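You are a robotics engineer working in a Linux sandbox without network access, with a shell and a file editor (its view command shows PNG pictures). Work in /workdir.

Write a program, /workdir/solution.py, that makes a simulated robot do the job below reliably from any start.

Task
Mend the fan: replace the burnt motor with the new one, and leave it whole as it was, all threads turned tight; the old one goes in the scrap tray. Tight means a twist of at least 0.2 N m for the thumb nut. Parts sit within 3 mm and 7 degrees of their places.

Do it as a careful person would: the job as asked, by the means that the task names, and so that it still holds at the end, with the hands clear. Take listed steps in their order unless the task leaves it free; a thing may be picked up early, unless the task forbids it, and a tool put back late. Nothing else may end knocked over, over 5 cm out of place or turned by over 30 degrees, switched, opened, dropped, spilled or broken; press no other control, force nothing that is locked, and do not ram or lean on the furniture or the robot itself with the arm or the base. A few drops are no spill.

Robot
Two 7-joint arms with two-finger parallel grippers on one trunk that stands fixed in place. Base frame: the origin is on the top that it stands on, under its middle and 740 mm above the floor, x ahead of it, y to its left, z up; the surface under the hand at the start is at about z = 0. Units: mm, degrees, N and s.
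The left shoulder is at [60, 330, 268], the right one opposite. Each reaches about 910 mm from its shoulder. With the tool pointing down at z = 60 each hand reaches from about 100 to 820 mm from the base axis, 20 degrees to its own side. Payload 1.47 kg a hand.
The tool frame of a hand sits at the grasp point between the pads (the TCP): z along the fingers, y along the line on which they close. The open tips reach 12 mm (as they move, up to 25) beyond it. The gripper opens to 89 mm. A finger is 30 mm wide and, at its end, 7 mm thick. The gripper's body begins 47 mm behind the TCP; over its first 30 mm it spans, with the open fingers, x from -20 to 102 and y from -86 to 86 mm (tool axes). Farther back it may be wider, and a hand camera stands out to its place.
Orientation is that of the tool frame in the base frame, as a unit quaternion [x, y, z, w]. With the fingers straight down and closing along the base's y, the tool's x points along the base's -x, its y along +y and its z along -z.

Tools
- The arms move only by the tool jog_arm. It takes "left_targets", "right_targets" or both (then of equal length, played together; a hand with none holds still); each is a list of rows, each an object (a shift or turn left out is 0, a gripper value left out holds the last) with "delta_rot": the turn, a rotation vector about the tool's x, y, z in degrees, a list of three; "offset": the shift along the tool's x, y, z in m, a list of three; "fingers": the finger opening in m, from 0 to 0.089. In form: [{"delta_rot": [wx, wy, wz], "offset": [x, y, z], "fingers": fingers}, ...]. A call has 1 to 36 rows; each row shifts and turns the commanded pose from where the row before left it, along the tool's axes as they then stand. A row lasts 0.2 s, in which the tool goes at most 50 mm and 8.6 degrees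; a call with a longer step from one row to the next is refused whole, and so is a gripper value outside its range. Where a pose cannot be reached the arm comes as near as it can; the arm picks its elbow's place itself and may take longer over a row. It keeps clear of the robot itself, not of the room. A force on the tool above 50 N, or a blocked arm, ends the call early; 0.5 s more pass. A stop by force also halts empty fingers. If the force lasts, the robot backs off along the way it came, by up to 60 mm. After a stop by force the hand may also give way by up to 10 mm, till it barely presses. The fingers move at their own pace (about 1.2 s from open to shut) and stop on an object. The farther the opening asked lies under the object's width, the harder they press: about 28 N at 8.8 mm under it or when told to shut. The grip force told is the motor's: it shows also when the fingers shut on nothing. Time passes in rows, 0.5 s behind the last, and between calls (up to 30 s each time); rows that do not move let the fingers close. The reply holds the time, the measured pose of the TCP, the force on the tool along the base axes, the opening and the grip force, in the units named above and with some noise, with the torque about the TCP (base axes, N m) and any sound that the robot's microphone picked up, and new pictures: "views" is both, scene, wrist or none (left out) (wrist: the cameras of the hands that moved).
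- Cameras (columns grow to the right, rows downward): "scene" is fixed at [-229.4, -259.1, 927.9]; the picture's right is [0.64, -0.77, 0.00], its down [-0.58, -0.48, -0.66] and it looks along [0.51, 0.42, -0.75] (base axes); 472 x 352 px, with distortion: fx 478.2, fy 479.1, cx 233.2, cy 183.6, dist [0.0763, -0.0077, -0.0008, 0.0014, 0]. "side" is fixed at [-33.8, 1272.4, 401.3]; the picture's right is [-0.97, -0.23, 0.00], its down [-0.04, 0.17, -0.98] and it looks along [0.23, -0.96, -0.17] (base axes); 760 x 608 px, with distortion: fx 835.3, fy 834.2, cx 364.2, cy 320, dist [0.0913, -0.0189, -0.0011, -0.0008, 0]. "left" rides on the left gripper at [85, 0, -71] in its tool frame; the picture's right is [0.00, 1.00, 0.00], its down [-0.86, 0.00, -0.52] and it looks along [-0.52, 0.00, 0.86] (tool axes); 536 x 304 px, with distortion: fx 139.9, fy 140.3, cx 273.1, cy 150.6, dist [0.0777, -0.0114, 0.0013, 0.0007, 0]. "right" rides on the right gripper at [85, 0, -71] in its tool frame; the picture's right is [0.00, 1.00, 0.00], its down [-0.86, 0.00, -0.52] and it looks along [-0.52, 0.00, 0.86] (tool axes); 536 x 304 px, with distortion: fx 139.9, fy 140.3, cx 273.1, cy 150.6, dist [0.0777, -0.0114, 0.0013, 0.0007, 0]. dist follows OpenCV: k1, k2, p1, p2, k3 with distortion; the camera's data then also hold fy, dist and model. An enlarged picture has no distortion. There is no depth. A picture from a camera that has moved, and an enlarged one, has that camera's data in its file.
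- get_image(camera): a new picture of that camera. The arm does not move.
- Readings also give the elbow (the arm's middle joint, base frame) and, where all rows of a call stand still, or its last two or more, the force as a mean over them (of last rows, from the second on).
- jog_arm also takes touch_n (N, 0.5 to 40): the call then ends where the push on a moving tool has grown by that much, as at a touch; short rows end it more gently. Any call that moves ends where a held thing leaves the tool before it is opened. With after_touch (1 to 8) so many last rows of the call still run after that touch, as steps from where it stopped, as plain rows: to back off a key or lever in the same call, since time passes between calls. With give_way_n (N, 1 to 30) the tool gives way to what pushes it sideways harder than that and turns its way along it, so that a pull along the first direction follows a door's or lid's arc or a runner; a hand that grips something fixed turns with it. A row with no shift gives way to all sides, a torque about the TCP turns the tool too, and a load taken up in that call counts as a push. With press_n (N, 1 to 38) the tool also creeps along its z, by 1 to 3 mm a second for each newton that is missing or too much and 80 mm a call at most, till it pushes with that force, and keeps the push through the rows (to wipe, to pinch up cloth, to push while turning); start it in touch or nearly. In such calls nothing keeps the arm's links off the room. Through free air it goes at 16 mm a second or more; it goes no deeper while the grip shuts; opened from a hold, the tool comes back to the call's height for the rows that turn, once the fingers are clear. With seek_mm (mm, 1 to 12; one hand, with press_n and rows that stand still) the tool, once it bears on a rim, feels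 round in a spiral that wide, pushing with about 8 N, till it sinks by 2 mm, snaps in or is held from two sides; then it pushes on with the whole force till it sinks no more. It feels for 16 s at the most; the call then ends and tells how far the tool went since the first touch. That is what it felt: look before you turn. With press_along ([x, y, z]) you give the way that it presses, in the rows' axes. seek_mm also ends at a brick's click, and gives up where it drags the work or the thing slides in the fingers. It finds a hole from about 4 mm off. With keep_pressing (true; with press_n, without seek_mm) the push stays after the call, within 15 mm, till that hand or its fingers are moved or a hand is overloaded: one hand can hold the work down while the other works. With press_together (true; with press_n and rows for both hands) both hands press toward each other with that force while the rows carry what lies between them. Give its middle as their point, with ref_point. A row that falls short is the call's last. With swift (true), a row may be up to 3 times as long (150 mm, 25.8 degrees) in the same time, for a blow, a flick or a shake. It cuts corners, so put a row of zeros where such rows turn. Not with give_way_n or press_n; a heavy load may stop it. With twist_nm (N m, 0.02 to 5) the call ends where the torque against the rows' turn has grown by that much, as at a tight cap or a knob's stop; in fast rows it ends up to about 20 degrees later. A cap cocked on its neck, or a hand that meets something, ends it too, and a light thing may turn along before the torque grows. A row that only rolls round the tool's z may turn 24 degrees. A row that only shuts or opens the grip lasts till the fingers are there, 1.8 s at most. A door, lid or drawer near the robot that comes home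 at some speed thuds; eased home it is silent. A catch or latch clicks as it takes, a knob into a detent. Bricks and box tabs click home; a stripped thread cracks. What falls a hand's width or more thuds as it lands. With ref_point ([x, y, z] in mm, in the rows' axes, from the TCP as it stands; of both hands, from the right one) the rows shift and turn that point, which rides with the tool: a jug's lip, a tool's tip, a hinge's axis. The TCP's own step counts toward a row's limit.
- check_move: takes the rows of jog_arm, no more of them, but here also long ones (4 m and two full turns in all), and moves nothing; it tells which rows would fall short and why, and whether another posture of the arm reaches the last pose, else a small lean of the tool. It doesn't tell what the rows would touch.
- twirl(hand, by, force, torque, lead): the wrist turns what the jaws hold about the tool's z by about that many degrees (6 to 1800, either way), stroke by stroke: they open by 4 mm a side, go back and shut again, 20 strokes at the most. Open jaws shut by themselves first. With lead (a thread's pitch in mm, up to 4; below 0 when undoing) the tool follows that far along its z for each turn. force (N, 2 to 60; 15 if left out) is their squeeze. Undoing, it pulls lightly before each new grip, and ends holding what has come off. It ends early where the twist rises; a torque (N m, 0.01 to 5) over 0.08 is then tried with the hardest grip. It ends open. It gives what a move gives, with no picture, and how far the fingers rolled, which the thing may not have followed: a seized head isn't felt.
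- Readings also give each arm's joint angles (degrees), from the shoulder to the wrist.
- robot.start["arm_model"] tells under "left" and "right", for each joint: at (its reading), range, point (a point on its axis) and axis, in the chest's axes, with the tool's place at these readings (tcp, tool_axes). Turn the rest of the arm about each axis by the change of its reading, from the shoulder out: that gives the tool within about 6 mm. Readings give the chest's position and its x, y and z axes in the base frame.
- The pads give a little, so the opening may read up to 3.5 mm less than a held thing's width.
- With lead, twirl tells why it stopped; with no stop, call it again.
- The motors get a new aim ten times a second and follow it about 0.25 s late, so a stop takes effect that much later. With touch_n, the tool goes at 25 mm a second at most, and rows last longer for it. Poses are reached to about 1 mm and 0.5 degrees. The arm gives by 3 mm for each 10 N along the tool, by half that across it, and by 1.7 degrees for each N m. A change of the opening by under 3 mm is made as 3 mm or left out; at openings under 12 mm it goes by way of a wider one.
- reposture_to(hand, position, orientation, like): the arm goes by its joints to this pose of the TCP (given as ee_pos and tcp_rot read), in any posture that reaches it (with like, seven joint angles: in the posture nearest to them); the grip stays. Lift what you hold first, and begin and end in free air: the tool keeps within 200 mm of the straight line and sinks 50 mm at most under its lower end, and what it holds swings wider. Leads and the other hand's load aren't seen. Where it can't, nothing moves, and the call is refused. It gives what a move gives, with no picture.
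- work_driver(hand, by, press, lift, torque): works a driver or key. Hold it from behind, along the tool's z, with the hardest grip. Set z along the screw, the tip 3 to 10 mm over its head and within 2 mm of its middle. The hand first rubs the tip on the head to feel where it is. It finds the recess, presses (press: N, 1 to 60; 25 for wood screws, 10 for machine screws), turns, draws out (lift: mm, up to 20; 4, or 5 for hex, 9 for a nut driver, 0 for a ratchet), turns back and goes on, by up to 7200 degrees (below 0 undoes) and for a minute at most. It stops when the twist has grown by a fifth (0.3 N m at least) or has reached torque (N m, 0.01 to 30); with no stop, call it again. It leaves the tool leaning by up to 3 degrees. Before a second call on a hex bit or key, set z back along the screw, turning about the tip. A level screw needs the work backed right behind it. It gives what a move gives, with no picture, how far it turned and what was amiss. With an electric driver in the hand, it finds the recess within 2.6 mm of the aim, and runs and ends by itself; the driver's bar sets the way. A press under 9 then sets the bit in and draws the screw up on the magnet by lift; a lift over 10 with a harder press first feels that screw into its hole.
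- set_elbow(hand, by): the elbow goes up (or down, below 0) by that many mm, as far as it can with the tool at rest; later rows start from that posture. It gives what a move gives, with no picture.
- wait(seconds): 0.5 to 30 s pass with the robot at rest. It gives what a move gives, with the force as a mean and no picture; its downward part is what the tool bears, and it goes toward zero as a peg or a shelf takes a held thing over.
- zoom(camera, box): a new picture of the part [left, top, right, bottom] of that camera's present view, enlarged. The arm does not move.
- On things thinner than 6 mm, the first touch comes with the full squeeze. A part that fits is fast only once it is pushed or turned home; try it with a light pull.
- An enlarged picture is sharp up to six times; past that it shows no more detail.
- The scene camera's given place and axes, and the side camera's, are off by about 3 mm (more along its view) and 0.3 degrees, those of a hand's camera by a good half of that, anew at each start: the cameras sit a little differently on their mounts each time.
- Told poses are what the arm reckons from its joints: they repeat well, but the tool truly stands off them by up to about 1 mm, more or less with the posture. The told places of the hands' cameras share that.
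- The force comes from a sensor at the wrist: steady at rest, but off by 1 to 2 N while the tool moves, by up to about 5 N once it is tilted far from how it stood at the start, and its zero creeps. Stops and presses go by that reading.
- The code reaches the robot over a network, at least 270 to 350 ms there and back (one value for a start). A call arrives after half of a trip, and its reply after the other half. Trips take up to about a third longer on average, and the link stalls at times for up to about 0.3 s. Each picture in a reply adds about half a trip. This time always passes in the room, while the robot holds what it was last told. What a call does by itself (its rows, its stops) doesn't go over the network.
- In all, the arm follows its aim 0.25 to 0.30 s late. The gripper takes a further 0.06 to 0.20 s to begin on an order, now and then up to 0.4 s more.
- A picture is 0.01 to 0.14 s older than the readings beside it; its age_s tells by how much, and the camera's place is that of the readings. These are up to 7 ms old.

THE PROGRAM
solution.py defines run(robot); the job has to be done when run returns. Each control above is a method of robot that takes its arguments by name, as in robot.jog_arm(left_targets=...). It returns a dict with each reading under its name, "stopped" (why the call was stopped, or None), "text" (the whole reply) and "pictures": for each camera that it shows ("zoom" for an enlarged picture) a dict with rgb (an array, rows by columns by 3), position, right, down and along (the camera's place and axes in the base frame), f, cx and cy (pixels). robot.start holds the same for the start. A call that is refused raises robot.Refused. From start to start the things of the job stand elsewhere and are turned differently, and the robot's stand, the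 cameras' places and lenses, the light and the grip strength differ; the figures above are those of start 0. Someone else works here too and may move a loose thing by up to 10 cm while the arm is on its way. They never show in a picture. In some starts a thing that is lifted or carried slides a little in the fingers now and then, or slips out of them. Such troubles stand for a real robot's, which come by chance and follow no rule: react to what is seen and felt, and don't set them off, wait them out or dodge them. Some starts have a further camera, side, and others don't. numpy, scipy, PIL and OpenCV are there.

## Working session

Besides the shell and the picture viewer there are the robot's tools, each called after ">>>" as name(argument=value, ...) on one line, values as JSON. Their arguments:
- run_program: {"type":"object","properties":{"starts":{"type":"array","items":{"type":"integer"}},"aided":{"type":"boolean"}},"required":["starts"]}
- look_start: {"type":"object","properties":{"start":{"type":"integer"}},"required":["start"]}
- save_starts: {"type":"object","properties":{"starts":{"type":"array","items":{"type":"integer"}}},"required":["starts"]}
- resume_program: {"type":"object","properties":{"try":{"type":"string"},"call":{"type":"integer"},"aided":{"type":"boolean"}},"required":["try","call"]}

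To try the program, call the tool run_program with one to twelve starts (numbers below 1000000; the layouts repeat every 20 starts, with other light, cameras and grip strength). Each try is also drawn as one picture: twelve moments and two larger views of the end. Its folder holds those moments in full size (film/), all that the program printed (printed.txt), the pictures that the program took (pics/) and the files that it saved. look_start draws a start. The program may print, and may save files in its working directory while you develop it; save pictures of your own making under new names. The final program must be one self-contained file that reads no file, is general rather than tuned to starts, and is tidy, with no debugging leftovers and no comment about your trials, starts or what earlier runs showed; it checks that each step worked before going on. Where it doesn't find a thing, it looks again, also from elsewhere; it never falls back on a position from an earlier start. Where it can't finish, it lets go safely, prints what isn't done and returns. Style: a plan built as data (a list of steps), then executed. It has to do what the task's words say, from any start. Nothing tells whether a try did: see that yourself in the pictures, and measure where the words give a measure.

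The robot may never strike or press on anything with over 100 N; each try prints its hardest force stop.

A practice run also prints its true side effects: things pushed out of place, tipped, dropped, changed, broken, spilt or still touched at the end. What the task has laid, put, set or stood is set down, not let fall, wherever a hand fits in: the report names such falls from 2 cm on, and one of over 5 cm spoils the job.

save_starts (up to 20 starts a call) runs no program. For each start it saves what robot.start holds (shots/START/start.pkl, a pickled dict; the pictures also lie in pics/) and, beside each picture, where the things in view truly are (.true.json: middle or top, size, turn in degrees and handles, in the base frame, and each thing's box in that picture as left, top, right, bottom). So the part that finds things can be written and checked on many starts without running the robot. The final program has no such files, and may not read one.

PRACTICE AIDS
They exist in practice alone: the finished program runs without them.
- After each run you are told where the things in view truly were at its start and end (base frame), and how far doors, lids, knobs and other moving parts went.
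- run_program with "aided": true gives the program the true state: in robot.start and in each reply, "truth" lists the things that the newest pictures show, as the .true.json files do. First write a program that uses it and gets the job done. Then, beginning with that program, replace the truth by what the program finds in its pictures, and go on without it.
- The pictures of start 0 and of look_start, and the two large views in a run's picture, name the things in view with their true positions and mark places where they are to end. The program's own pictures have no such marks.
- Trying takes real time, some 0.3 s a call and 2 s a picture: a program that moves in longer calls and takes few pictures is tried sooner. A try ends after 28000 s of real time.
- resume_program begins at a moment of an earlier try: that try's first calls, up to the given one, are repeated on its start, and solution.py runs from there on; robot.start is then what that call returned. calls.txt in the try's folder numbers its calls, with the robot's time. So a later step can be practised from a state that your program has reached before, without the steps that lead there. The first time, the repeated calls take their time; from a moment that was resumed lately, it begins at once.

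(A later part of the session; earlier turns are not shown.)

```bash
cd /workdir && sed -n 1,400p src/f_job.py
```

```text
# ------------------------------------------------------------------------------------- finding

TABLE = (-100, -800), (700, 900)
# Where the left hand's camera overlooks the table, as (x, y, z, yaw); the right one's places lie opposite.
LOOKOUTS = [(425, 370, HIGH, 10), (420, 200, HIGH, 0), (300, 400, 300, 30), (400, 60, 320, 90), (330, 250, 300, 150)]


class Finder:
    """Finds things with the hand cameras and notes their poses in the room."""

    def __init__(self, room):
        self.room, self.frame, self.leaflet = room, room.things["frame"], room.things["leaflet"]
        self.chart = None           # of the whole table, from the last survey

    def covers(self, arm, *but):
        """The bodies that may hide something from a hand's camera."""
        return self.room.bodies(self.leaflet, *but) + arm.bodies(arm.pose)[2:]

    def confirm(self, arm, thing, guess, play=8.0):
        """Look closely at where a thing is thought to stand, and note its pose if it is there."""
        shape = thing.shape
        view = arm.look(guess(shape.points), margin=play + 6)
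        turn = min(np.degrees(play / shape.radius), 12) * (shape.period > 1)
        pose, score = fit([view], shape, guess, [play, play, 0, 0, 0, turn], self.covers(arm, thing))
        if score < 0.45 or (thing.place != "tray" and not arm.load and likeness(view, shape, pose) < 0.1):
            return False
        self.room.note(thing, pose)
        return True

    def candidates(self, chart, thing):
        """The poses in which a chart may show a thing standing on the mat."""
        for score, guess in chart.search(thing.shape):
            taken = any(np.linalg.norm(pose.t - guess.t) < 0.4 * shape.radius + 5 and pose.t[2] < 3
                        for shape, pose in self.room.bodies(thing))
            if score > 0.1 and not taken:
                before = thing.pose.yaw if thing.pose else guess.yaw
                yield upright(*guess.t, before + wrap(guess.yaw - before, thing.shape.period))

    def search(self, arms, chart, thing):
        """Try the likeliest places for a thing on a chart, with the nearest camera first."""
        for guess in self.candidates(chart, thing):
            if thing is self.leaflet:
                self.room.note(thing, guess)
                return True
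            if any(self.confirm(arm, thing, guess, 12)
                   for arm in sorted(arms, key=lambda arm: np.linalg.norm(arm.pose.t - guess.t))):
                return True
        return False

    def overviews(self):
        """Charts of the whole table, seen from more and more places."""
        arms, views = [arm for arm in self.room.arms if not arm.way_back], []
        for rank, (x, y, z, yaw) in enumerate(LOOKOUTS):
            for arm in arms:
                lookout = hand_down([x, arm.outward * y, z if self.leaflet.pose else HIGH], arm.outward * yaw)
                with suppress(Trouble):
                    (self.room.travel if rank else self.room.go)(arm, lookout)
                if rank or arm is arms[-1]:
                    views += [each.look() for each in ([arm] if rank else arms)]
                    self.note_walls(Chart(views, *TABLE, 3))
                    self.chart = Chart(views[:], np.maximum(TABLE[0], self.room.low[:2]), self.room.high[:2], 3)
                    yield self.chart

    def survey(self, missing):
        """Look over the table till these things are found."""
        for chart in self.overviews():
            missing = [thing for thing in missing if not self.search(self.room.arms, chart, thing)]
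            if not missing:
                return
        raise Trouble(f"the {missing[0].name} is not to be found")

    def note_walls(self, chart):
        """There is no wall above the mat, as far as it reaches in one piece from before the robot."""
        _, patches = cv2.connectedComponents(cv2.morphologyEx(np.uint8(chart.layer("mat", 0) > 0.8), cv2.MORPH_OPEN,
                                                              np.ones((5, 5))))
        mat = (patches > 0) & np.isin(patches, patches[np.linalg.norm(chart.grid, axis=2) < 400])
        xs, ys = chart.grid[mat.sum(1) > 30, 0, 0], chart.grid[0, mat.sum(0) > 30, 1]
        if len(xs) and len(ys):
            self.room.low[1] = min(self.room.low[1], ys.min())
            self.room.high = np.maximum(self.room.high, [xs.max(), ys.max(), 0])

    def check(self, arm, thing):
        """Look at a thing once more.  If it is not where it was, ask for a new start."""
        before = thing.pose
        if self.confirm(arm, thing, before):
            return
        near = before.t[:2] - 170, before.t[:2] + 170
        if thing.handlings:
            thing.place = "lost"
        elif not self.search([arm], Chart([arm.look(before(thing.shape.points), margin=120)], *near, 2), thing):
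            arm.move(above(arm.aim))
            self.survey([thing])
        raise Moved(f"the {thing.name} is not where it was")

    def watch(self, arm):
        """Check on those things on the table in whose place a camera now shows bare mat."""
        views = [each.look() for each in self.room.arms]
        for thing in self.room.things.values():
            if thing.place == "table" and thing is not self.leaflet:
                body = thing.pose(np.vstack([points for name, points in thing.shape.colours.items() if name != "mat"]))
                if max(view.sample(view.colour("mat"), view.project(body)[None]).mean() for view in views) > 0.8:
                    self.check(arm, thing)

    def bare_places(self, arm, rest):
        """Poses in which an arm's load would rest free on the mat, the handiest first."""
        chart, points = self.chart, rest(arm.load.shape.points[::3])
        bare = np.uint8(chart.layer("mat", 0) > 0.5)
        for body, pose in self.room.bodies():
            cells = (pose(body.points)[:, :2] - chart.low) / chart.cell
            cv2.fillConvexPoly(bare, cv2.convexHull(np.int32(cells[:, ::-1]).copy()), 0)
        free = distance_transform_edt(bare) * chart.cell
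        spots = chart.grid[::7, ::7][free[::7, ::7] > (45 if rest.lean < 1 else 80)]
        reach = np.linalg.norm(spots - arm.shoulder[:2], axis=1)
        awkward = np.abs(reach - np.clip(reach, 290, 520)) + 2 * np.maximum(0, 150 - spots[:, 0])
        spots = spots[np.argsort(np.linalg.norm(spots - self.frame.pose.t[:2], axis=1) + 3 * awkward)]
        places = (upright(*spot, 0, yaw) for spot in spots for yaw in range(0, 360, 45))
        return list(islice((place * rest for place in places if chart.lookup(free, place(points)).min() > 33), 400))

    def check_grip(self, arm):
        """See whether the load has slid in the fingers, and if so, how it lies now."""
        part, held = arm.load, arm.pose * arm.grip.pose
        if part.soft:
            return
        views = [arm.look(held(part.shape.points), margin=8)]
        twist = 2 * (part.shape.period > 1)
        _, snug_score = fit(views, part.shape, held, [1, 0.7, 1, 0.5, 1, twist], axes=arm.pose.R)
        slid, slid_score = fit(views, part.shape, held, [6, 0.7, 8, 0.5, 12, twist], axes=arm.pose.R)
        change = np.linalg.norm(slid(part.shape.points) - held(part.shape.points), axis=1).mean()
        if max(snug_score, slid_score) < 0.4:
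            arm.grip.makeshift = True
        elif slid_score > snug_score + 0.05 and change > 2:
            arm.grip.pose = arm.pose.inverse * slid

    def sits(self, arm, part):
        """Whether the camera shows a part in its place in the fan."""
        self.check(arm, self.frame)
        seat, covers = self.room.seat(part), self.covers(arm, part)
        views = [arm.look(seat(part.shape.points), margin=10)]
        twist = 3 * (part.shape.period > 1)
        _, seated = fit(views, part.shape, seat, [1, 1, 0.5, 0.5, 0.5, twist], covers)
        _, astray = fit(views, part.shape, seat.raised(5), [3, 3, 7, 6, 6, 2 * twist], covers)
        return seated > max(0.55, astray - 0.12)

    # Parts that have fallen

    def viewpoints(self, point):
        """The arm that best looks at a point, and two poses for it that show the point from different sides."""
        covers, choices = self.room.bodies(self.leaflet) + [(MAST, Pose()), (COLUMNS, Pose())], []
        near = point + circle(8, 8, count=6)
        for arm in self.room.arms:
            poses = [hand_down([*point[:2], HOVER], yaw) * Pose([x, y, 0]) for yaw in range(0, 360, 30)
                     for x, y in ((0, 0), (70, 0), (20, -110), (20, 110))]
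            eyes = np.array([(pose * arm.lens_tool.inverse)(arm.lens.eye) for pose in poses])
            hidden = [np.any([body.hides(at.inverse(near), at.inverse(eye)) for body, at in covers], 0) for eye in eyes]
            costs = (np.array([self.room.cost(arm, [pose], arm.opening) for pose in poses]) + 20 * np.mean(hidden, 1)
                     + np.linalg.norm(eyes - point, axis=1) / 25 + 2 * bool(arm.station) + 10 * bool(arm.load))
            pairs = costs + costs[:, None] + np.maximum(0, 160 - np.linalg.norm(eyes - eyes[:, None], axis=2)) / 4
            choices.append((pairs.min(), arm, [poses[k] for k in np.unravel_index(pairs.argmin(), pairs.shape)]))
        cost, arm, poses = min(choices, key=first)
        return arm, sorted(poses, key=lambda pose: np.linalg.norm(arm.pose.turn_to(pose))) if cost < np.inf else []

    def look_round(self, point, margin):
        arm, poses = self.viewpoints(point)
        views = []
        for pose in poses:
            self.room.travel(arm, pose)
            views.append(arm.look(point + [[0, 0, -20], [0, 0, 20]], margin))
        return views

    def leads(self, part):
        """Poses near which a lost part may lie: first round where it was last, then on the whole table."""
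        last = part.pose
        middle = last(part.shape.middle)
        near = Chart(self.look_round(middle * [1, 1, 0], 170), middle[:2] - 200, middle[:2] + 200, 2)
        for chart in chain([near] * bool(near.views), self.overviews()):
            if part.tumbles:
                known = self.room.bodies(self.leaflet) + [(MAST, Pose()), (COLUMNS, Pose())]
                points = (point for score, point in chart.patches(part.tumbles) if score > 0.1
                          and min(body.distance(pose.inverse(point)) for body, pose in known) > 3)
                yield from (Pose(point - part.shape.middle) for point in islice(points, 2))
            else:
                yield from islice(self.candidates(chart, part), 1)
                yield from [self.landing(part, last.at_height(0))] * (chart is near)

    def landing(self, part, pose):
        """The lowest pose at which a part has room among the known things, from about this one upwards."""
        pose = pose.raised(max(-part.shape.lowest(pose), -12))
        bodies = self.room.bodies(self.leaflet)
        while gap([(part.shape, pose)], bodies, 1) < 0.01:
            pose = pose.raised(1.5)
        return pose

    def guesses(self, part, lead):
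        """The ways in which a part may lie near a lead, and the play to allow each."""
        middle, seat = lead(part.shape.middle), self.room.seat(part)
        twist = 12 * (part.shape.period > 1)
        if np.linalg.norm((middle - seat.t)[:2]) < 40:
            for yaw, lift in product(range(0, part.shape.period, 24), (0, 6)):
                yield seat.raised(lift) * upright(yaw=wrap(yaw, part.shape.period)), [3, 3, 3, 4, 4, twist]
        if part.tumbles:
            for lean in (0, 180, 90, 47, 22, 135, 160):
                for heading in range(0, 360, 20 if lean % 180 else 360):
                    pose = leaning(middle, heading, lean) * Pose(-part.shape.middle)
                    yield self.landing(part, pose), [9, 9, 1.5, 9, 9, 0]
        else:
            for change in np.random.default_rng(0).normal(size=(300, 6)) * np.linspace(0, 1, 300)[:, None] ** 0.5:
                pose = moved(lead, change * [35, 35, 0, 25, 25, 40], middle)
                yield self.landing(part, pose.at_height(0)), [12, 12, 8, 12, 12, twist]

    def examine(self, part, lead):
        """Look closely at a lead, and if the part is there, note how it lies."""
        shape, covers = part.shape, self.room.bodies(self.leaflet)
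        views = self.look_round(lead(shape.middle), 1.5 * shape.size + 15)
        best = (0.0, None)
        for guess, play in self.guesses(part, lead) if views else ():
            pose, score = fit(views, shape, guess, play, covers)
            best = max(best, ((agreement(views, shape, pose, covers) - 0.58).sum(), pose), key=first)
            if score > 0.82 and not part.tumbles:
                break
        if best[1]:
            self.note_fallen(part, best[1])
        return bool(best[1])

    def note_fallen(self, part, pose):
        shape, off = part.shape, self.room.seat(part).inverse * pose
        if shape.period == 1:
            pose = leaning(pose.t, pose.heading, pose.lean)
        if (np.linalg.norm(off.t[:2]) < 3 and off.t[2] < (THREAD + 3 if part.sweep else 2) and off.lean < 7
                and abs(wrap(off.yaw, shape.period)) < 6):
            part.place = "fan"
        elif pose.lean < 8 and pose.t[2] < 2.5:
            part.place, pose = "table", upright(*pose.t[:2], 0, pose.yaw)
        else:
            part.place = "astray"
        self.room.note(part, pose)

    def hunt(self, part):
        """Find a part that has fallen or been moved, however it lies."""
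        if not any(self.examine(part, lead) for lead in self.leads(part)):
            raise Trouble(f"the {part.name} is not to be found")


# ------------------------------------------------------------------------------------- threads

class Strokes:
    """A hand that stands round a thumb nut and turns it by strokes; sense is 1 to do it up, -1 to undo it."""

    def __init__(self, arm, nut, sense):
        self.arm, self.nut, self.sense = arm, nut, sense
        self.middle, self.idle_twist = arm.aim, arm.twist

    @property
    def rolled(self):
        return self.sense * self.middle.turn_to(self.arm.aim)[2]

    def open_at(self, rolled):
        self.arm.set_fingers(self.arm.grip.opening)
        self.arm.move(self.arm.aim * upright(yaw=self.sense * (rolled - self.rolled)), turn=22)

    def regrip(self, bear_down=0.0):
        """Take the nut anew, and press on it with that force so that the fan does not turn along."""
        arm, give = self.arm, bear_down * self.arm.GIVE[2]
        self.open_at(-self.nut.sweep)
        if give:
            arm.move(arm.aim.raised(give))
        self.idle_twist = arm.twist
        arm.set_fingers(0)
        if not arm.holds:
            self.nut.place = "lost"
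            raise Trouble(f"the fingers missed the {self.nut.name}")
        if give:
            arm.move(arm.aim.raised(-give), step=1.5)

    def turn(self, angle, pace, twist=None):
        """Turn the nut by that angle at the most, at pace degrees a row; tells whether the twist was felt."""
        if not self.arm.holds or self.rolled > self.nut.sweep - 2:
            self.regrip()
        before = self.rolled
        angle = min(angle, self.nut.sweep - before)
        felt = self.arm.move(self.arm.aim * upright(yaw=self.sense * angle), turn=pace, twist=twist)
        self.nut.turns += self.sense * (self.rolled - before) / 360
        return felt

    def undo(self):
        """Turn the nut till it is past the end of its thread.  It is eased wherever it turns hard."""
        hard = True
        for _ in range(4 * THREAD + 10):
            if self.nut.turns < -0.3:
                return self.open_at(0)
            if hard:
                self.regrip(bear_down=12)
                self.turn(40, 2)
                self.regrip()
            hard = self.turn(180, 8, twist=0.15)
        raise Trouble(f"the {self.nut.name} will not turn")

    def run_down(self):
        """Turn the nut till it bears, and tell whether that is at the far end of its thread."""
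        while not self.turn(180, 8 if self.nut.turns < THREAD - 1 else 4, twist=0.1):
            if self.nut.turns > THREAD + 2:
                self.nut.turns = THREAD
                return False
        return self.nut.turns > THREAD - 1

    def tighten(self):
        """Turn on in small steps till the twist is half as much again as what counts as tight, or the
        fingers have slid round on the nut.  It must have been well over what counts."""
        most = 0.0
        for step in range(36):
            if step % 9 == 0:
                self.regrip(bear_down=12)
            self.turn(4, 2.1)
            most = max(most, self.arm.twist - self.idle_twist)
            if most > 1.5 * TIGHT:
                break
        self.nut.turns = THREAD
        self.arm.set_fingers(self.arm.grip.opening)
        if most < 1.2 * TIGHT:
            raise Trouble(f"the {self.nut.name} does not get tight")


# ----------------------------------------------------------------------------------------- job

class Job:
    """The steps of the plan.  Each goes on from the state it finds, so it can be begun again."""

    def __init__(self, robot):
        link = Link(robot)
        self.arms = [Arm(link, side) for side in ("left", "right")]
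        self.things = list_things()
        self.frame = self.things["frame"]
        self.room = Room(self.arms, self.things)
        self.finder = Finder(self.room)
        self.working = None         # the arm that is at work, and the tool pose it is making for

    @property
    def carrier(self):
        return next((arm for arm in self.arms if arm.load), None)

    # Getting to know the table and the fan

    def survey(self, *things):
        for arm in self.arms:
            arm.move(arm.aim.at_height(max(HIGH, arm.aim.t[2])))
        self.finder.survey(things)

    def calibrate(self, frame):
        """Learn how each camera sits on its hand, by looking at the fan from two sides."""
        for arm in self.arms:
            poses = [hand_down(frame.pose([0, 0, HOVER + 25]), yaw) for yaw in range(0, 360, 15)]
            costs = np.array([self.room.cost(arm, [pose], arm.opening) for pose in poses])
            best = np.argmin(costs + np.roll(costs, -12))
            views = []
            for pose in (poses[best], poses[(best + 12) % 24]):
                self.room.travel(arm, pose)
                self.finder.check(arm, frame)
                views.append(arm.look(frame.pose(FRAME.points), margin=8))
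            arm.mount, pose = calibrate(views, FRAME, frame.pose)
            self.room.note(frame, pose)

    def look_into_fan(self):
        """A close view of the fan from above, and the arm that took it."""
        options = [(self.room.cost(arm, [pose], arm.opening) + 3 * bool(arm.station), arm, pose) for arm in self.arms
                   for pose in (hand_down(self.frame.pose([0, 0, HOVER]), yaw) for yaw in range(0, 360, 30))]
        _, arm, pose = min(options, key=first)
        self.working = arm, pose
        self.room.travel(arm, pose)
        self.finder.check(arm, self.frame)
        return [arm.look(self.frame.pose(circle(70, 55)), margin=8)], arm

    def note_yaw(self, part):
        """See how a part is turned in the fan."""
        views, arm = self.look_into_fan()
        covers = self.finder.covers(arm, part)
        fits = [fit(views, part.shape, part.pose * upright(yaw=yaw), [1, 1, 0, 0, 0, 8], covers)
                for yaw in range(0, part.shape.period, 12)]
        pose, score = max(fits, key=itemgetter(1))
        if score < 0.4:
            raise Trouble(f"the {part.name} is not seen in the fan")
        part.seat = upright(*part.seat.t, pose.yaw - self.frame.pose.yaw)
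        self.room.note(self.frame, self.frame.pose)

    def note_layout(self, *parts):
        """The frame looks the same from its four sides; the parts in it tell which is which."""
        views, _ = self.look_into_fan()
        scores = {}
        for turn in range(0, 360, 90):
            bodies = [(part.shape, self.frame.pose * upright(yaw=turn) * part.seat) for part in parts]
            scores[turn] = np.mean([fit(views, *body, [1, 1, 0, 0, 0, 1], [b for b in bodies if b is not body])[1]
                                    for body in bodies])
        turn = max(scores, key=scores.get)
        if scores[turn] < 0.5:
            raise Trouble("the parts in the fan are not seen")
        for name in ("wheel", "guard"):
            self.things[name].seat = upright(yaw=-turn) * self.things[name].seat
        self.room.note(self.frame, self.frame.pose * upright(yaw=turn))

    # Taking hold and letting go
```

```bash
cd /workdir && sed -n 401,770p src/f_job.py
```

```text
    def reach(self, part, places=(), arms=None):
        """Bring an open hand round a part, in a grip that also suits the places it will go to."""
        _, arm, grip = self.room.best_grip(part, places, arms)
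        if arm is None:
            part.place = "fan" if part.place == "fan" else "lost"
            raise Trouble(f"no hand can get at the {part.name}")
        self.working, arm.grip = (arm, grip.tool(part.pose)), grip
        if grip.makeshift and part.place == "table":
            looker, poses = self.finder.viewpoints(part.pose(part.shape.middle))
            for pose in poses[:1]:
                self.room.travel(looker, pose)
                self.finder.check(looker, part)
        self.room.travel(arm, *self.room.way(part, part.pose, grip))
        arm.set_fingers(grip.opening)
        if not arm.can_move(grip.tool(part.pose)):
            raise Trouble(f"the {arm.side} hand cannot go down to the {part.name}")
        if part.place == "fan":
            self.finder.check(arm, self.frame)
        elif not grip.makeshift:
            self.finder.check(arm, part)
            arm.settle(grip.tool(part.pose).at_height(125))
            self.finder.check(arm, part)
        tool = grip.tool(part.pose)
        arm.settle(drawn(tool, 45 if grip.makeshift else min(part.shape.high[2] + 10, 75)))
        if arm.move(tool, step=4, touch=6):
            if arm.pose.t[2] > tool.t[2] + 2.5:
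                part.place = "lost"
                raise Trouble(f"the fingers met something on their way to the {part.name}")
            tool = tool.at_height(arm.pose.t[2] + 1)
        arm.settle(tool)
        return arm

    def grasp(self, arm, part):
        held = arm.grip.pose
        arm.grip.pose = held.shifted((arm.pose.inverse(part.pose.t) - held.t) * [1, 0, 1])
        arm.set_fingers(0)
        arm.load, part.place = (part, "hand") if arm.holds else (None, "lost")
        if not arm.load:
            raise Trouble(f"the fingers missed the {part.name}")

    def release(self, arm, place):
        part, arm.load = arm.load, None
        part.place = place
        self.room.note(part, arm.pose * arm.grip.pose)
        arm.set_fingers(arm.grip.opening)

    def rise(self, arm):
        """Go up to the height of travel; as long as the hand is among things, stop at any touch."""
        if arm.pose.t[2] < HOVER - 3:
            if arm.move(drawn(arm.aim, np.clip(140 - arm.pose.t[2], 12, 45)), step=4, touch=12):
                raise Trouble(f"the {arm.side} hand is caught")
            arm.move(above(arm.aim), step=20)

    def pick_up(self, part, places=()):
        arm = self.reach(part, places)
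        self.grasp(arm, part)
        self.rise(arm)

    def carry(self, places):
        """Bring the load above the best of these places."""
        arm = self.carrier
        _, place = self.room.best_place(arm.load, places, arm, arm.grip)
        if place is None:
            raise Trouble(f"the {arm.load.name} cannot be brought to its place")
        self.working = arm, arm.grip.tool(place)
        self.room.travel(arm, *self.room.way(arm.load, place, arm.grip))
        return arm, place

    def lower(self, arm, place, where):
        """Set the load down from above place, by touch."""
        part = arm.load
        if not arm.grip.makeshift:
            self.finder.check_grip(arm)
        tool = arm.grip.tool(place)
        if not arm.can_move(tool):
            raise Trouble(f"the {arm.side} hand cannot go down there")
        arm.move(tool.raised(45), step=25)
        touched = arm.move(tool.raised(12), step=5, touch=4) or arm.move(tool.raised(-8), step=1.5, touch=2.5)
        if not touched or arm.pose.t[2] > tool.t[2] + (25 if arm.grip.makeshift else 11):
            raise Trouble(f"the {part.name} did not come to stand")
        self.release(arm, "lost" if arm.grip.makeshift else where)
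        part.pose = place
        self.rise(arm)
        if part.place == where:
            self.finder.check(arm, part)

    def park(self, part):
        """Put the part that is in the hand down on the mat, as near to upright as the grip allows."""
        arm = self.carrier
        places = (self.room.best_place(part, self.finder.bare_places(arm, rest), arm, arm.grip, rest.lean < 1)[1]
                  for rest in part.rests(arm.grip) or [Pose()])
        _, place = self.carry(list(islice(filter(None, places), 1)))
        self.finder.watch(arm)
        self.lower(arm, place, "table")

    def recover(self, part):
        """Find a part that is lost, and get one that lies or is held anyhow to stand on the mat."""
        for _ in range(6):
            if part.place == "lost":
                self.finder.hunt(part)
            if part.place == "astray":
                self.pick_up(part)
            if part.place != "hand" or not self.carrier.grip.makeshift:
                return
            self.park(part)
        raise Trouble(f"the {part.name} will not stand")

    def fetch(self, part, places):
        """Get a part into a hand, in a grip that suits one of these places.  Where it stands
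        awkwardly for that, it is first put down somewhere else."""
        for _ in range(3):
            if part.place == "table":
                self.pick_up(part, places)
            arm = self.carrier
            if not arm.grip.makeshift and self.room.best_place(part, places, arm, arm.grip)[1]:
                return
            self.park(part)
            self.recover(part)
        raise Trouble(f"no grip suits the {part.name}")

    def hold_down(self, part):
        """Hold the frame down with one hand, so that the other can pull a part off."""
        arm, way = self.room.best_hold(part)
        self.working = arm, self.frame.pose * way[0]
        self.room.travel(arm, *(self.frame.pose * pose for pose in way))
        arm.set_fingers(0)
        self.finder.check(arm, self.frame)
        tool, *way = (self.frame.pose * pose for pose in way)
        arm.move(way[0], step=25)
        arm.way_back = [tool.raised(10), *way]
        if (arm.move(tool.raised(8), step=5, touch=5) or not arm.move(tool.raised(-5), step=1.5, touch=3)
                or abs(arm.pose.t[2] - tool.t[2]) > 5):
            raise Trouble("the fingers did not come to bear on the frame")
        arm.push(np.array([0, 0, 35.0]))
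        arm.station = arm.joints, arm.pose
        return arm

    def end_hold(self, arm):
        way, arm.way_back = arm.way_back, []
        for pose, step in zip(way, (4, 15, 30)):
            arm.move(pose, step=step)

    # Taking the fan apart

    def pull(self, part, places=()):
        """Draw a part straight up out of the fan."""
        holder = self.hold_down(part) if part.tight else None
        arm = self.reach(part, places, [self.room.other(holder)] if holder else None)
        self.grasp(arm, part)
        if holder:
            arm.move(arm.aim.raised(22), step=1.5)
        elif arm.move(arm.aim.raised(part.lead), step=2.5, touch=9):
            arm.push(np.zeros(3))
            self.release(arm, "fan")
            part.tight = True
            raise Trouble(f"the {part.name} sits tight")
        self.rise(arm)
        if holder:
            self.end_hold(holder)

    def take_off(self, part):
        if part.place == "fan":
            self.pull(part)
        if part.place == "hand":
            self.park(part)
        self.recover(part)

    def lift_off(self, arm, nut):
        """Undo the nut that a hand stands round, and lift it off its stud."""
        Strokes(arm, nut, -1).undo()
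        arm.move(arm.aim.raised(THREAD))
        nut.pose = nut.pose.raised(THREAD)
        self.grasp(arm, nut)
        if arm.move(arm.aim.raised(nut.lead), step=1, touch=4):
            self.release(arm, "fan")
            nut.turns = 1
            raise Trouble(f"the {nut.name} is still on its thread")
        self.rise(arm)

    def unscrew(self, nut):
        if nut.place == "fan":
            self.lift_off(self.reach(nut), nut)
        self.take_off(nut)

    def scrap(self, motor):
        tray = self.things["tray"]
        spots = sorted(product((-22, 0, 22), repeat=2), key=np.linalg.norm)
        places = [upright(x, y, 4, yaw) for x, y in spots for yaw in range(0, 360, 45)]
        places = [tray.pose * place for place in places if gap([(motor.shape, place.raised(10))], [(TRAY, Pose())]) > 8]
        if motor.place == "fan":
            self.pull(motor, places)
        if motor.place != "tray":
            self.fetch(motor, places)
            arm, place = self.carry(places)
            inside = tray.pose.inverse * place
            self.finder.check(arm, tray)
            self.lower(arm, tray.pose * inside, "tray")
        if motor.place != "tray":
            raise Moved(f"the {motor.name} may not lie in the tray")

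    # Building it up again

    def ease_in(self, arm, tool, rest_at):
        """Lower the load till it bears, at most rest_at mm above its seat.  Where it is held up sooner, it is
        first pressed a little and left to slide in, and then moved round.  Tells whether it has got there."""
        idle, heights = arm.force, [np.inf]
        for _ in range(8):
            if not arm.move(arm.aim.at_height(tool.t[2] - 5), step=2, touch=4):
                break
            arm.push(idle + [0, 0, 8], rounds=3)
            heights.append(arm.pose.t[2])
            if heights[-1] < tool.t[2] + rest_at + 2:
                arm.push(idle, rounds=2)
                return True
            if heights[-1] > heights[-2] - 0.5:
                arm.seek()
                if arm.pose.t[2] > heights[-1] - 1:
                    break
            arm.push(idle, rounds=1)
        return False

    def offer(self, part, rest_at=0.0):
        """Bring a part down into the fan till it rests there, rest_at mm above its seat."""
        yaws = part.handlings[0].yaws if part.sweep else [0]
        seats = [self.room.seat(part) * upright(yaw=yaw) for yaw in yaws]
        self.fetch(part, seats)
        arm, seat = self.carry(seats)
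        seat = self.frame.pose.inverse * seat
        for _ in range(2):
            self.finder.check(arm, self.frame)
            self.finder.check_grip(arm)
            tool = arm.grip.tool(self.frame.pose * seat)
            if arm.grip.makeshift:
                raise Slipped(f"the {part.name} lies askew in the fingers")
            if not arm.can_move(tool):
                raise Trouble(f"the {arm.side} hand cannot go down into the fan")
            arm.settle(tool.raised(part.lead + 12))
            if self.ease_in(arm, tool, rest_at):
                return arm, tool
            self.rise(arm)
        raise Trouble(f"the {part.name} does not go into its place")

    def leave(self, arm, part):
        """Draw the open hand back from a part in the fan, and see that it sits there."""
        self.rise(arm)
        if not self.finder.sits(arm, part):
            part.place = "lost"
            raise Trouble(f"the {part.name} is not seen in its place")

    def put_in(self, part):
        if part.place != "fan":
            arm, _ = self.offer(part)
            self.release(arm, "fan")
            self.leave(arm, part)

    def snap_on(self, part):
        if part.place == "fan":
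            arm = self.reach(part)
            self.grasp(arm, part)
        else:
            arm, _ = self.offer(part, rest_at=5.5)
        for force in (12, 24, 34, 42):
            if arm.push(np.array([0, 0, force]), rounds=2, until="heard"):
                break
        arm.push(np.zeros(3))
        if not arm.move(arm.aim.raised(6), step=0.5, touch=3):
            raise Trouble(f"the {part.name} has not caught")
        arm.push(np.zeros(3))
        self.release(arm, "fan")
        self.leave(arm, part)

    def screw_on(self, nut):
        if nut.place == "fan":
            arm = self.reach(nut)
        else:
            nut.turns = 0
            arm, tool = self.offer(nut, rest_at=THREAD)
            self.release(arm, "fan")
            arm.move(arm.aim.at_height(tool.t[2]), step=2)
        strokes = Strokes(arm, nut, 1)
        if not strokes.run_down():
            strokes.open_at(0)
            self.lift_off(arm, nut)
            raise Trouble(f"the {nut.name} has not taken its thread")
        strokes.tighten()
        self.leave(arm, nut)

    def clear_hands(self):
        for arm in self.arms:
            self.room.rest(arm)

    # Going through the plan

    def back_off(self):
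        """Get both hands up into free air."""
        for arm in sorted(self.arms, key=lambda arm: bool(arm.way_back)):
            if arm.way_back:
                self.end_hold(arm)
            elif arm.pose.t[2] < HOVER - 3:
                if not arm.load and arm.read("gripper_force") > 3:
                    arm.set_fingers(min(89, arm.opening + 14))
                self.rise(arm)

    def carry_out(self, step, names):
        """Do one step, beginning it again where it goes wrong."""
        self.room.failures = []
        for tries_left in range(7, -1, -1):
            try:
                self.working = None
                self.back_off()
                for thing in sorted(self.things.values(), key=lambda thing: thing.place != "hand"):
                    self.recover(thing)
                return step(self, *(self.things[name] for name in names))
            except Trouble as trouble:
                if not tries_left:
                    raise
                print(f"Beginning a step again: {trouble}")
                if self.working and not isinstance(trouble, (Moved, Slipped)):
                    self.room.failures.append(self.working)
                    if self.carrier:
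                        self.carrier.grip.makeshift = True

    def give_up(self):
        """Put down what is held and draw back, as far as that can be done."""
        for action in (self.back_off, lambda: self.carrier and self.park(self.carrier.load), self.clear_hands):
            try:
                action()
            except Trouble as trouble:
                print(f"While drawing back: {trouble}")


PLAN = [
    (Job.survey, "leaflet", "tray", "frame", "new motor"),
    (Job.calibrate, "frame"),
    (Job.take_off, "guard"),
    (Job.note_yaw, "wheel"),
    (Job.take_off, "wheel"),
    (Job.note_layout, "burnt motor", "bridge", "first nut", "second nut"),
    (Job.unscrew, "first nut"),
    (Job.unscrew, "second nut"),
    (Job.take_off, "bridge"),
    (Job.take_off, "grommet"),
    (Job.scrap, "burnt motor"),
    (Job.put_in, "new motor"),
    (Job.put_in, "grommet"),
    (Job.put_in, "bridge"),
    (Job.screw_on, "first nut"),
    (Job.screw_on, "second nut"),
    (Job.put_in, "wheel"),
    (Job.snap_on, "guard"),
    (Job.clear_hands,),
]


def run(robot):
    job = Job(robot)
    for done, (step, *names) in enumerate(PLAN):
        try:
            job.carry_out(step, names)
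        except Trouble as trouble:
            print(f"Giving up: {trouble}")
            job.give_up()
            print("Not done:", "; ".join(f"{step.__name__} {', '.join(names)}".replace("_", " ").strip()
                                         for step, *names in PLAN[done:]))
            return
    print("The fan is mended.")
```

```bash
cd /workdir && cat dev/harness.py dev/base.py dev/dry.py dev/dryall.sh dev/drops1.txt lg.sh; ls runs | grep 034
```

```text
# ===== development harness (not part of the final program) =====
import pickle as _pk, time as _tm, sys as _sys, os as _os
np.set_printoptions(precision=1, suppress=True, linewidth=220)
cv2.setNumThreads(1)
_log = open("log.txt", "w", buffering=1); _S = dict(n=0, truth={}, job=None, t0=_tm.time(), fits=[], pic=0)
def _say(*a): print(*a, file=_log)
def _p(p): return f"{p.t} y{p.yaw:.1f}" + (f" l{p.lean:.1f}" if p.lean > .3 else "")
_TN = {"frame": "fan frame", "tray": "scrap tray", "bridge": "motor bridge", "first nut": "thumb nut", "second nut": "thumb nut", "wheel": "fan wheel", "guard": "fan guard"}
def _vs(thing, pose):
    ts = _S["truth"].get(_TN.get(thing.name, thing.name))
    if not ts: return ""
    out = []
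    for t in ts:
        off = {"new motor": (-14, 0, 0), "burnt motor": (-14, 0, 0), "fan wheel": (-0.6, 1.2, 0)}.get(t["name"], (0, 0, 0))
        tp = upright(*t["centre"][:2], t["foot_top_z"][0], t["yaw"] + 90) * Pose(off)
        out.append((np.linalg.norm(pose.t - tp.t), f" ERR {pose.t - tp.t} {wrap(pose.yaw - tp.yaw, max(thing.shape.period, 1)):.1f} tilt {t['tilt']}"))
    return min(out)[1]
_call = Link.call
def _logged(self, control, **kw):
    try: r = _call(self, control, **kw)
    except Trouble as e:
        _say(f"  [{_S['n']}] REFUSED {control} {e} {[(k, np.round(v, 2).tolist()) for k, v in kw.items() if k in ('position', 'orientation', 'like')]} {kw.get('hand')} at {[self.readings[s + '_joint angles'] for s in ('left', 'right')]}"); raise
    _S["n"] += 1
    if r.get("pictures") and r.get("truth") is not None:
        _S["truth"] = {}
        for t in r["truth"]: _S["truth"].setdefault(t["name"], []).append(t)
    if control in ("zoom", "get_image"):
        _S["pic"] = _S["n"]; return r
    if control == "check_move":
        if "every row" not in r["text"]: _say(f"  [{_S['n']}] check_move {r['text']}")
        return r
    side = kw.get("hand") or ("left" if "left_targets" in kw else "right")
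    g = lambda k: np.array(self.readings[f"{side}_{k}"], float)
    R = Rotation.from_quat(g("tcp_rot")).as_matrix()
    rows = kw.get(side + "_targets", [])
    opts = {k: v for k, v in kw.items() if k not in (side + "_targets", "hand", "position", "orientation", "like")}
    if "like" in kw and np.abs(np.array(kw["like"]) - g("joint angles")).max() > 3: opts["LIKE"] = np.array(kw["like"]).round().astype(int).tolist()
    fing = [row["fingers"] for row in rows if "fingers" in row]
    extra = [l for l in r["text"].split("\n") if not l.startswith(("left_", "right_", "chest", "time_s", "head pan", "stopped in row", "stops so far")) and "joints allow" not in l]
    _say(f"  [{_S['n']}] t={self.readings['time_s']:.0f} {side[0]} {control[:4]}{len(rows) or ''} {opts or ''}{fing or ''} p={g('ee_pos')} y{np.degrees(np.arctan2(R[1,0],R[0,0])):.0f} l{180-Pose(R=R).lean:.1f} F={g('contact_force')} T={g('ft_torque')[2]:.2f} w={g('grip_width')} g={g('gripper_force')} j={g('joint angles').round().astype(int)} {(r['stopped'] or '').replace('the force on the tool changed by as much as was asked', 'TOUCH').split('; the commanded')[0][:140]} {' | '.join(extra)[:160]}")
    return r
Link.call = _logged
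_look = Arm.look
def _looked(self, *a, **k):
    v = _look(self, *a, **k); v.n = _S["n"]; v.opening = round(self.opening); v.truth = _S["truth"]; return v
Arm.look = _looked
_names = {id(v): k for k, v in globals().items() if isinstance(v, Shape)}
def _vw(v): return dict(n=v.n, camera=(v.camera.t, v.camera.R), opening=v.opening, tool=(v.fingers[0][1].t, v.fingers[0][1].R))
_fit = fit
def fit(views, shape, guess, play, others=(), axes=np.eye(3)):
    pose, score = _fit(views, shape, guess, play, others, axes)
    who = _sys._getframe(1).f_code.co_name
    if who == "examine": return pose, score
    job = _S["job"]; cands = [t for t in job.things.values() if t.shape is shape]
    thing = min(cands, key=lambda t: np.linalg.norm(t.pose.t - guess.t) if t.pose and t.place != "hand" else 0 if t.place == "hand" and guess.t[2] > 100 else 999)
    _say(f"    fit {who} #{views[0].n} {thing.name} s={score:.2f} like={likeness(views[0], shape, pose):.2f} {_p(pose)} d={(pose.t - guess.t) @ axes} {guess.turn_to(pose)}{_vs(thing, pose)}")
    _S["fits"].append(dict(views=[_vw(v) for v in views], who=who, shape=_names[id(shape)], guess=(guess.t, guess.R), pose=(pose.t, pose.R), play=list(play), axes=axes, score=score,
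        others=[(_names.get(id(s)), p.t, p.R) for s, p in others], truth=views[0].truth))
    return pose, score
def _state(job):
    return dict(things={k: (t.pose and (t.pose.t, t.pose.R), t.seat and (t.seat.t, t.seat.R), t.place, t.tight) for k, t in job.things.items()},
                mounts=[a.mount for a in job.arms], low=job.room.low, high=job.room.high)
_look_round = Finder.look_round
def _looked_round(self, point, margin):
    views = _look_round(self, point, margin); _say(f"    look_round {point} {margin:.0f} {[v.n for v in views]}")
    _S.setdefault("rounds", []).append(dict(views=[_vw(v) for v in views], point=point, margin=margin, state=_state(_S["job"]), truth=[v.truth for v in views], part=_S.get("hunted")))
    _pk.dump(_S["rounds"], open("rounds.pkl", "wb")); return views
Finder.look_round = _looked_round
_hunt = Finder.hunt
def _hunted(self, part):
    _S["hunted"] = part.name; _say(f"    hunt {part.name} last {_p(part.pose)}"); t0 = _tm.process_time()
    _hunt(self, part); _say(f"    found {part.name} {part.place} {_p(part.pose)} mid {part.pose(part.shape.middle)} cpu {_tm.process_time() - t0:.0f} TRUE {[(t['centre'], t['tilt']) for t in _S['truth'].get(_TN.get(part.name, part.name), [])]}")
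Finder.hunt = _hunted
_best_grip = Room.best_grip
def _gripped(self, part, *a, **k):
    r = _best_grip(self, part, *a, **k)
    if _sys._getframe(1).f_code.co_name == "reach": _say(f"    grip {part.name} cost {r[0]:.1f}", r[1] and f"{r[1].side} makeshift {r[2].makeshift} short {r[2].short:.1f} tool {_p(r[2].tool(part.pose))}")
    return r
Room.best_grip = _gripped
_rise = Job.rise
def _risen(self, arm):
    part = arm.load; key = part and (part.name, _S["step"])
    if part and key in _S.get("drops", {}) and arm.pose.t[2] < 150:
        h, dx, dy = _S["drops"].pop(key); _say(f"    TEST DROP {key} {h} {dx} {dy}")
        arm.move(arm.aim.raised(h), step=4); arm.move(arm.aim.shifted([dx, dy, 0]), step=4)
        arm.jog([{"fingers": (arm.grip.width + 8) / 1000}, {}, {}, {"fingers": 0}, {}])
    _rise(self, arm)
Job.rise = _risen
_calibrate = calibrate
def calibrate(*a):
    m, p = _calibrate(*a); _say("    mount", m.round(2).tolist(), _p(p), _vs(_S["job"].frame, p)); return m, p
_search = Chart.search
def _searched(self, shape, *a, **k):
    r = _search(self, shape, *a, **k); _say("    search", [k for k, v in globals().items() if v is shape], [(round(s, 2), p.t[:2].round().tolist(), round(p.yaw)) for s, p in r]); return r
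Chart.search = _searched
_carry_out = Job.carry_out
def _carried(self, step, names):
    if _S["job"] is None and globals().get("DROPS"): _S["drops"] = DROPS(self)
    _S["job"] = self; _S["step"] = step.__name__
    _say(f"== {step.__name__} {names} call {_S['n']} real {_tm.time() - _S['t0']:.0f} cpu {_tm.process_time():.0f}")
    try: return _carry_out(self, step, names)
    finally:
        _pk.dump(_S["fits"], open("fits.pkl", "wb"))
        _pk.dump(_state(self), open(f"state_{_S['n']:04d}.pkl", "wb"))
Job.carry_out = _carried
_print = print
def print(*a, **k):
    _print(*a, **k)
    if "file" not in k: _print("!!", *a, file=_log)
if globals().get("STEPS"): PLAN = PLAN[:STEPS]
import pickle, sys, glob, time, json, os
for f in sorted(glob.glob('/workdir/src/[a-f]_*.py')): exec(compile(open(f).read(), f, 'exec'))
np.set_printoptions(precision=2, suppress=True, linewidth=200)
_src=open('/workdir/dev/dims.py').read()
exec(_src[_src.index('def L(n)'):])
def start_of(s): return pickle.load(open(f'/workdir/shots/{s}/start.pkl','rb'))
def truth_of(s):
    out={}
    for f in glob.glob(f'/workdir/shots/{s}/pics/*.true.json'):
        d=json.load(open(f))
        for t in (d if isinstance(d,list) else d['things']): out.setdefault(t['name'],t)
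    return out
def pics_of(run):
    """call number -> picture dict"""
    run='/workdir/runs/'+run
    calls=[int(l.split()[0]) for l in open(run+'/calls.txt') if l.split()[-1] in('zoom','get_image')]
    files=sorted((f for f in glob.glob(run+'/pics/*.png') if not os.path.basename(f).startswith('000')),key=lambda f:int(os.path.basename(f).split('_')[0]))
    if int(os.path.basename(run)[:3])<=24:
        for k in [int(l.split(']')[0][3:]) for l in open(run+'/log.txt') if 'REFUSED' in l]: calls=[c+(c>=k) for c in calls]
    if len(calls)!=len(files): print('pictures',len(calls),len(files))
    return dict(zip(calls,files))
def pic(f):
    d=json.load(open(f[:-4]+'.json')); d['rgb']=cv2.imread(f)[:,:,::-1]; return d
def view_of(P,r):
    v=View(pic(P[r['n']]),fingers=[(gripper(r['opening']),Pose(*r['tool']))]); v.camera=Pose(*r['camera']); v.eye=v.camera.t; v.file=P[r['n']]; return v
def fits_of(run):
    P=pics_of(run); out=[]
    for r in pickle.load(open(f'/workdir/runs/{run}/fits.pkl','rb')):
        if r['who']=='calibrate': continue
        r['P']=P; r['run']=run; r['n']=r['views'][0]['n']; out.append(r)
    return out
def load_fit(r):
    return [view_of(r['P'],v) for v in r['views']],globals()[r['shape']],Pose(*r['guess']),Pose(*r['pose']),[(globals()[s],Pose(t,R)) for s,t,R in r['others'] if s]
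def restore(job,st):
    for k,(p,seat,place,tight) in st['things'].items():
        t=job.things[k]; t.pose=p and Pose(*p); t.seat=seat and Pose(*seat); t.place=place
    job.room.low,job.room.high=st['low'],st['high']
    for a,m in zip(job.arms,st['mounts']): a.mount=m
def bare_job(n=0):
    class R:
        class Refused(Exception): pass
        start=start_of(n%20)
    return Job(R())
import os; os.environ['OMP_NUM_THREADS']=os.environ['OPENBLAS_NUM_THREADS']='1'
exec(open('/workdir/dev/base.py').read())
V=int(os.environ.get('V',0)); JIT=int(os.environ.get('JIT',0))
class Fake:
    class Refused(Exception): pass
    def __init__(s,n):
        s.start=start_of(n); s.n=n; s.t=0; s.log=[]
    def reply(s,arm,j,pose,stopped=None,**kw):
        lim=np.minimum(j-arm.limits[:,0],arm.limits[:,1]-j).min()
        if lim<0: s.log.append(f'LIMIT {arm.side} {j.round()}')
        r={arm.side+'_joint angles':j,arm.side+'_ee_pos':pose.t,arm.side+'_tcp_rot':Rotation.from_matrix(pose.R).as_quat(),'stopped':stopped,'text':'heard'}
        r.update({arm.side+'_'+k:v for k,v in kw.items()}); return r
    def arm(s,side): return s.job.arms[side=='right']
    def reposture_to(s,hand,position,orientation,like):
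        a=s.arm(hand); p=Pose(position,Rotation.from_quat(orientation).as_matrix()); j,ok=a.solve(np.array([like]),p); s.t+=3
        if V>1: print('     swing',hand,p.t.round(),j[0].round())
        return s.reply(a,j[0],p)
    def check_move(s,**k): return {'text':'every row is in reach','stopped':None}
    def twirl(s,hand,by,**k):
        a=s.arm(hand); s.t+=165
        if by<0: return s.reply(a,a.joints,a.pose,'come off',grip_width=24.8,gripper_force=28)
        return s.reply(a,a.joints,a.pose.raised(-8),'twist',grip_width=37,gripper_force=0)
    def jog_arm(s,left_targets=None,right_targets=None,touch_n=None,twist_nm=None):
        a=s.arm('left' if left_targets else 'right'); p=a.pose; j=a.joints[None]; kw={}; stopped=None; s.t+=.8
        for row in left_targets or right_targets:
            s.t+=.2
            q=p*Pose(np.array(row.get('offset',[0,0,0]))*1000,spin(*row.get('delta_rot',[0,0,0])))
            if 'fingers' in row:
                w=row['fingers']*1000; part=s.part
                if w<3 and part is not None and a.pose.t[2]<150 and a.grip : kw=dict(grip_width=a.grip.width,gripper_force=28)
                else: kw=dict(grip_width=w,gripper_force=0)
            if twist_nm and s.step=='screw_on' and s.part.turns>5.8 and abs(a.pose.turn_to(q)[2])>30: stopped='twist'
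            if touch_n:
                if a.load and q.t[2]<p.t[2]:
                    c=q*a.grip.pose; seat=s.job.room.seat(a.load)
                    z=seat.t[2]+{NUT:6,GUARD:5}.get(a.load.shape,0) if np.linalg.norm((c.t-seat.t)[:2])<5 else 4 if a.load.name=='burnt motor' else 0
                    if c.t[2]<z: stopped='as much as was asked'
                elif a.load and s.step=='snap_on' and np.linalg.norm((q*a.grip.pose).t-s.job.room.seat(a.load).t)<9: stopped='as much as was asked'
                elif a.way_back and min(q([15,0,24])[2],q([-15,0,24])[2])<6: stopped='as much as was asked'
            if stopped: break
            j=j+np.eye(7)[6]*row.get('delta_rot',[0,0,0])[2]*-a.outward
            p=q; j,ok=a.solve(j,p)
            if not ok[0]: s.log.append('UNREACHED')
        kw['ft_torque']=[0,0,.3*(kw.get('grip_width',a.opening)<30)]
        return s.reply(a,j[0],p,stopped,**kw)
Arm.push=lambda s,*a,**k: True
LAY=[(110,321,282,-164,503,170),(160,194,308,-5,427,118),(10,26,137,157,394,52),(-40,230,105,-1,481,-110),(110,351,236,178,511,83),(160,189,411,-147,436,35),(-40,176,150,-78,510,-62),(60,270,242,0,474,20),(10,228,210,-152,462,13),(60,323,91,-40,518,110),(60,251,367,78,459,63),(60,184,297,63,425,45),(60,311,303,70,472,20),(60,212,359,145,471,82),(-140,72,138,-161,435,-94),(60,245,206,-64,473,-67),(110,295,269,-140,518,142),(10,193,243,66,437,-81),(10,59,213,-141,493,-66),(-40,144,159,-75,398,3)]
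def setup(n):
    T=truth_of(n%20); P={'truth':list(T.values())}
    yf,mx,my,ma,lx,ly=LAY[n%20]
    poses={'frame':upright(180,yf),'leaflet':truth_pose(P,'leaflet'),'new motor':upright(mx,my,0,ma+90)*Pose([-14,0,0])}
    poses['tray']=upright(240,yf-360)
    if JIT:
        rng=np.random.default_rng(n+1000*JIT)
        for _ in range(200):
            a=rng.uniform(0,6.3); p=upright(*(poses['new motor'].t[:2]+rng.uniform(30,100)*np.array([np.cos(a),np.sin(a)])),0,rng.uniform(0,360))
            if p.t[0]>0 and gap([(NEW_MOTOR,p)],[(FRAME,poses['frame']),(LEAFLET,poses['leaflet']),(MAST,Pose()),(COLUMNS,Pose())],40)>=30: poses['new motor']=p; break
    return poses,yf
def dry(n):
    poses,yf=setup(n); robot=Fake(n); job=Job(robot); robot.job=job; room=job.room; F=job.finder
    def survey(missing):
        for arm in room.arms: room.go(arm,hand_down([425,arm.outward*370,HIGH],arm.outward*10))
        room.low[1]=min(room.low[1],yf-646); room.high=np.maximum(room.high,[638,yf+648,0])
        for t in missing: room.note(t,poses[t.name])
    F.survey=survey; F.check=lambda *a: None; F.check_grip=lambda a: None; F.sits=lambda *a: True
    class C:
        lookup=Chart.lookup; low=np.array([-100,-800]); cell=3; grid=np.stack(np.meshgrid(np.arange(-100,700,3.),np.arange(-800,900,3.),indexing='ij'),-1)
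        def layer(s,*a):
            g=s.grid; m=((g[...,0]>-65)&(g[...,0]<625)&(g[...,1]>yf-640)&(g[...,1]<yf+655)).astype(np.uint8)
            for sh,p in [(job.things[k].shape,p) for k,p in poses.items()]+[(MAST,Pose())]:
                cv2.fillConvexPoly(m,cv2.convexHull(np.int32((p(sh.points)[:,:2]-[-100,-800])/3)[:,::-1].copy()),0)
            for y in (-330,330): cv2.circle(m,((y+800)//3,160//3),25,0,-1)
            return m
    F.chart=C(); F.watch=lambda a: None
    global fit,calibrate
    fit=lambda v,sh,g,*a,**k:(g,.9); calibrate=lambda v,sh,p:(np.zeros(6),p); Arm.look=lambda *a,**k:None
    out=[]; t0=time.time(); bh=room.best_hold
    def best_hold(part):
        a,w=bh(part); out.append(f'hold:{a.side[0]}({w[0].t[0]:.0f},{w[0].t[1]:.0f},{np.degrees(np.arctan2(w[0].R[1,0],w[0].R[0,0])):.0f},{180-w[0].lean:.0f})'); return a,w
    room.best_hold=best_hold
    def hunt(part): out.append(f'HUNT({part.name},{part.pose.t.round()})'); F.note_fallen(part,part.pose)
    F.hunt=hunt; bg=room.best_grip
    def best_grip(part,*a,**k):
        r=bg(part,*a,**k)
        if sys._getframe(1).f_code.co_name=='reach' and (r[0]>25 or r[1] and r[2].width==70): out.append(f'[{part.name} cost {r[0]:.0f} {r[1] and r[1].side} mk {r[1] and r[2].makeshift} w {r[1] and r[2].width} lean {r[1] and round(180-r[2].tool(part.pose).lean)}]')
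        return r
    room.best_grip=best_grip
    for step,*names in PLAN:
        robot.step=step.__name__; robot.part=job.things[names[0]] if names and job.things[names[0]].handlings else None
        t1=time.time()
        try: job.carry_out(step,names)
        except Trouble as e: out.append(f'FAIL {step.__name__} {names} {e}'); break
        if robot.part and job.working and step is not Job.note_yaw:
            a=job.working[0]; p=robot.part
            out.append(f"{p.name.split()[0][:4]}:{a.side[0]}"+(f"({p.pose.t[0]:.0f},{p.pose.t[1]:.0f})" if p.place!='fan' else ''))
        if V: print('  ',step.__name__,names,out[-1:],round(time.time()-t1,1))
    print(n,f'yf={yf:.0f} motor={poses["new motor"].t[:2].round()} sim={robot.t:.0f} cpu={time.time()-t0:.0f}',' '.join(out),sorted(set(robot.log))[:4],flush=True)
if __name__=='__main__':
    for n in map(int,sys.argv[1:]): dry(n)
(timeout 1500 python dev/dry.py 0 1 2 3 4 5 6 7 8 9 > /tmp/a.txt 2>&1 &  timeout 1500 python dev/dry.py 10 11 12 13 14 15 16 17 18 19 > /tmp/b.txt 2>&1; wait); cat /tmp/a.txt /tmp/b.txt | uniq -c
{0:[('guard',0,30),(N1,1,150),('bridge',1,100)],
1:[('wheel',0,60),('new motor',1,60),(N2,1,60)],
2:[(N1,0,90),('grommet',1,150),('guard',1,120)],
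3:[('bridge',0,40),('wheel',1,130),(N1,1,100)],
5:[('grommet',0,60),(N2,1,170),('guard',1,50)],
7:[('burnt motor',0,50),('wheel',1,60),('grommet',1,60)],
9:[(N2,0,40),('bridge',1,160),('new motor',1,150)],
10:[('guard',0,5),('wheel',0,15),('burnt motor',0,120)],
11:[(N1,0,15),(N2,0,100),('bridge',0,90)],
17:[('grommet',0,10),('burnt motor',0,10),(N1,1,30)],
19:[('wheel',0,80),(N1,0,60),('guard',1,170)]}
#!/bin/bash
# usage: lg.sh RUN FROMCALL TOCALL [width]
awk -v a=$2 -v b=$3 '{ if (match($0,/^  \[[0-9]+\]/)) n=substr($0,4,RLENGTH-4)+0; if (n>=a && n<=b) print }' /workdir/runs/$1/log.txt | sed -e 's/  */ /g' -e 's/\[ /[/g' -e 's/ \]/]/g' -e "s/{'touch_n': /{T/" -e 's/ tilt 0$//' -e 's/stopped in row \([0-9]*\) ([a-z]* hand):/@\1/' | cut -c1-${4:-200}
034_start0
034_start1
034_start10
034_start11
034_start13
034_start17
034_start19
034_start2
034_start3
034_start5
034_start7
034_start9
```

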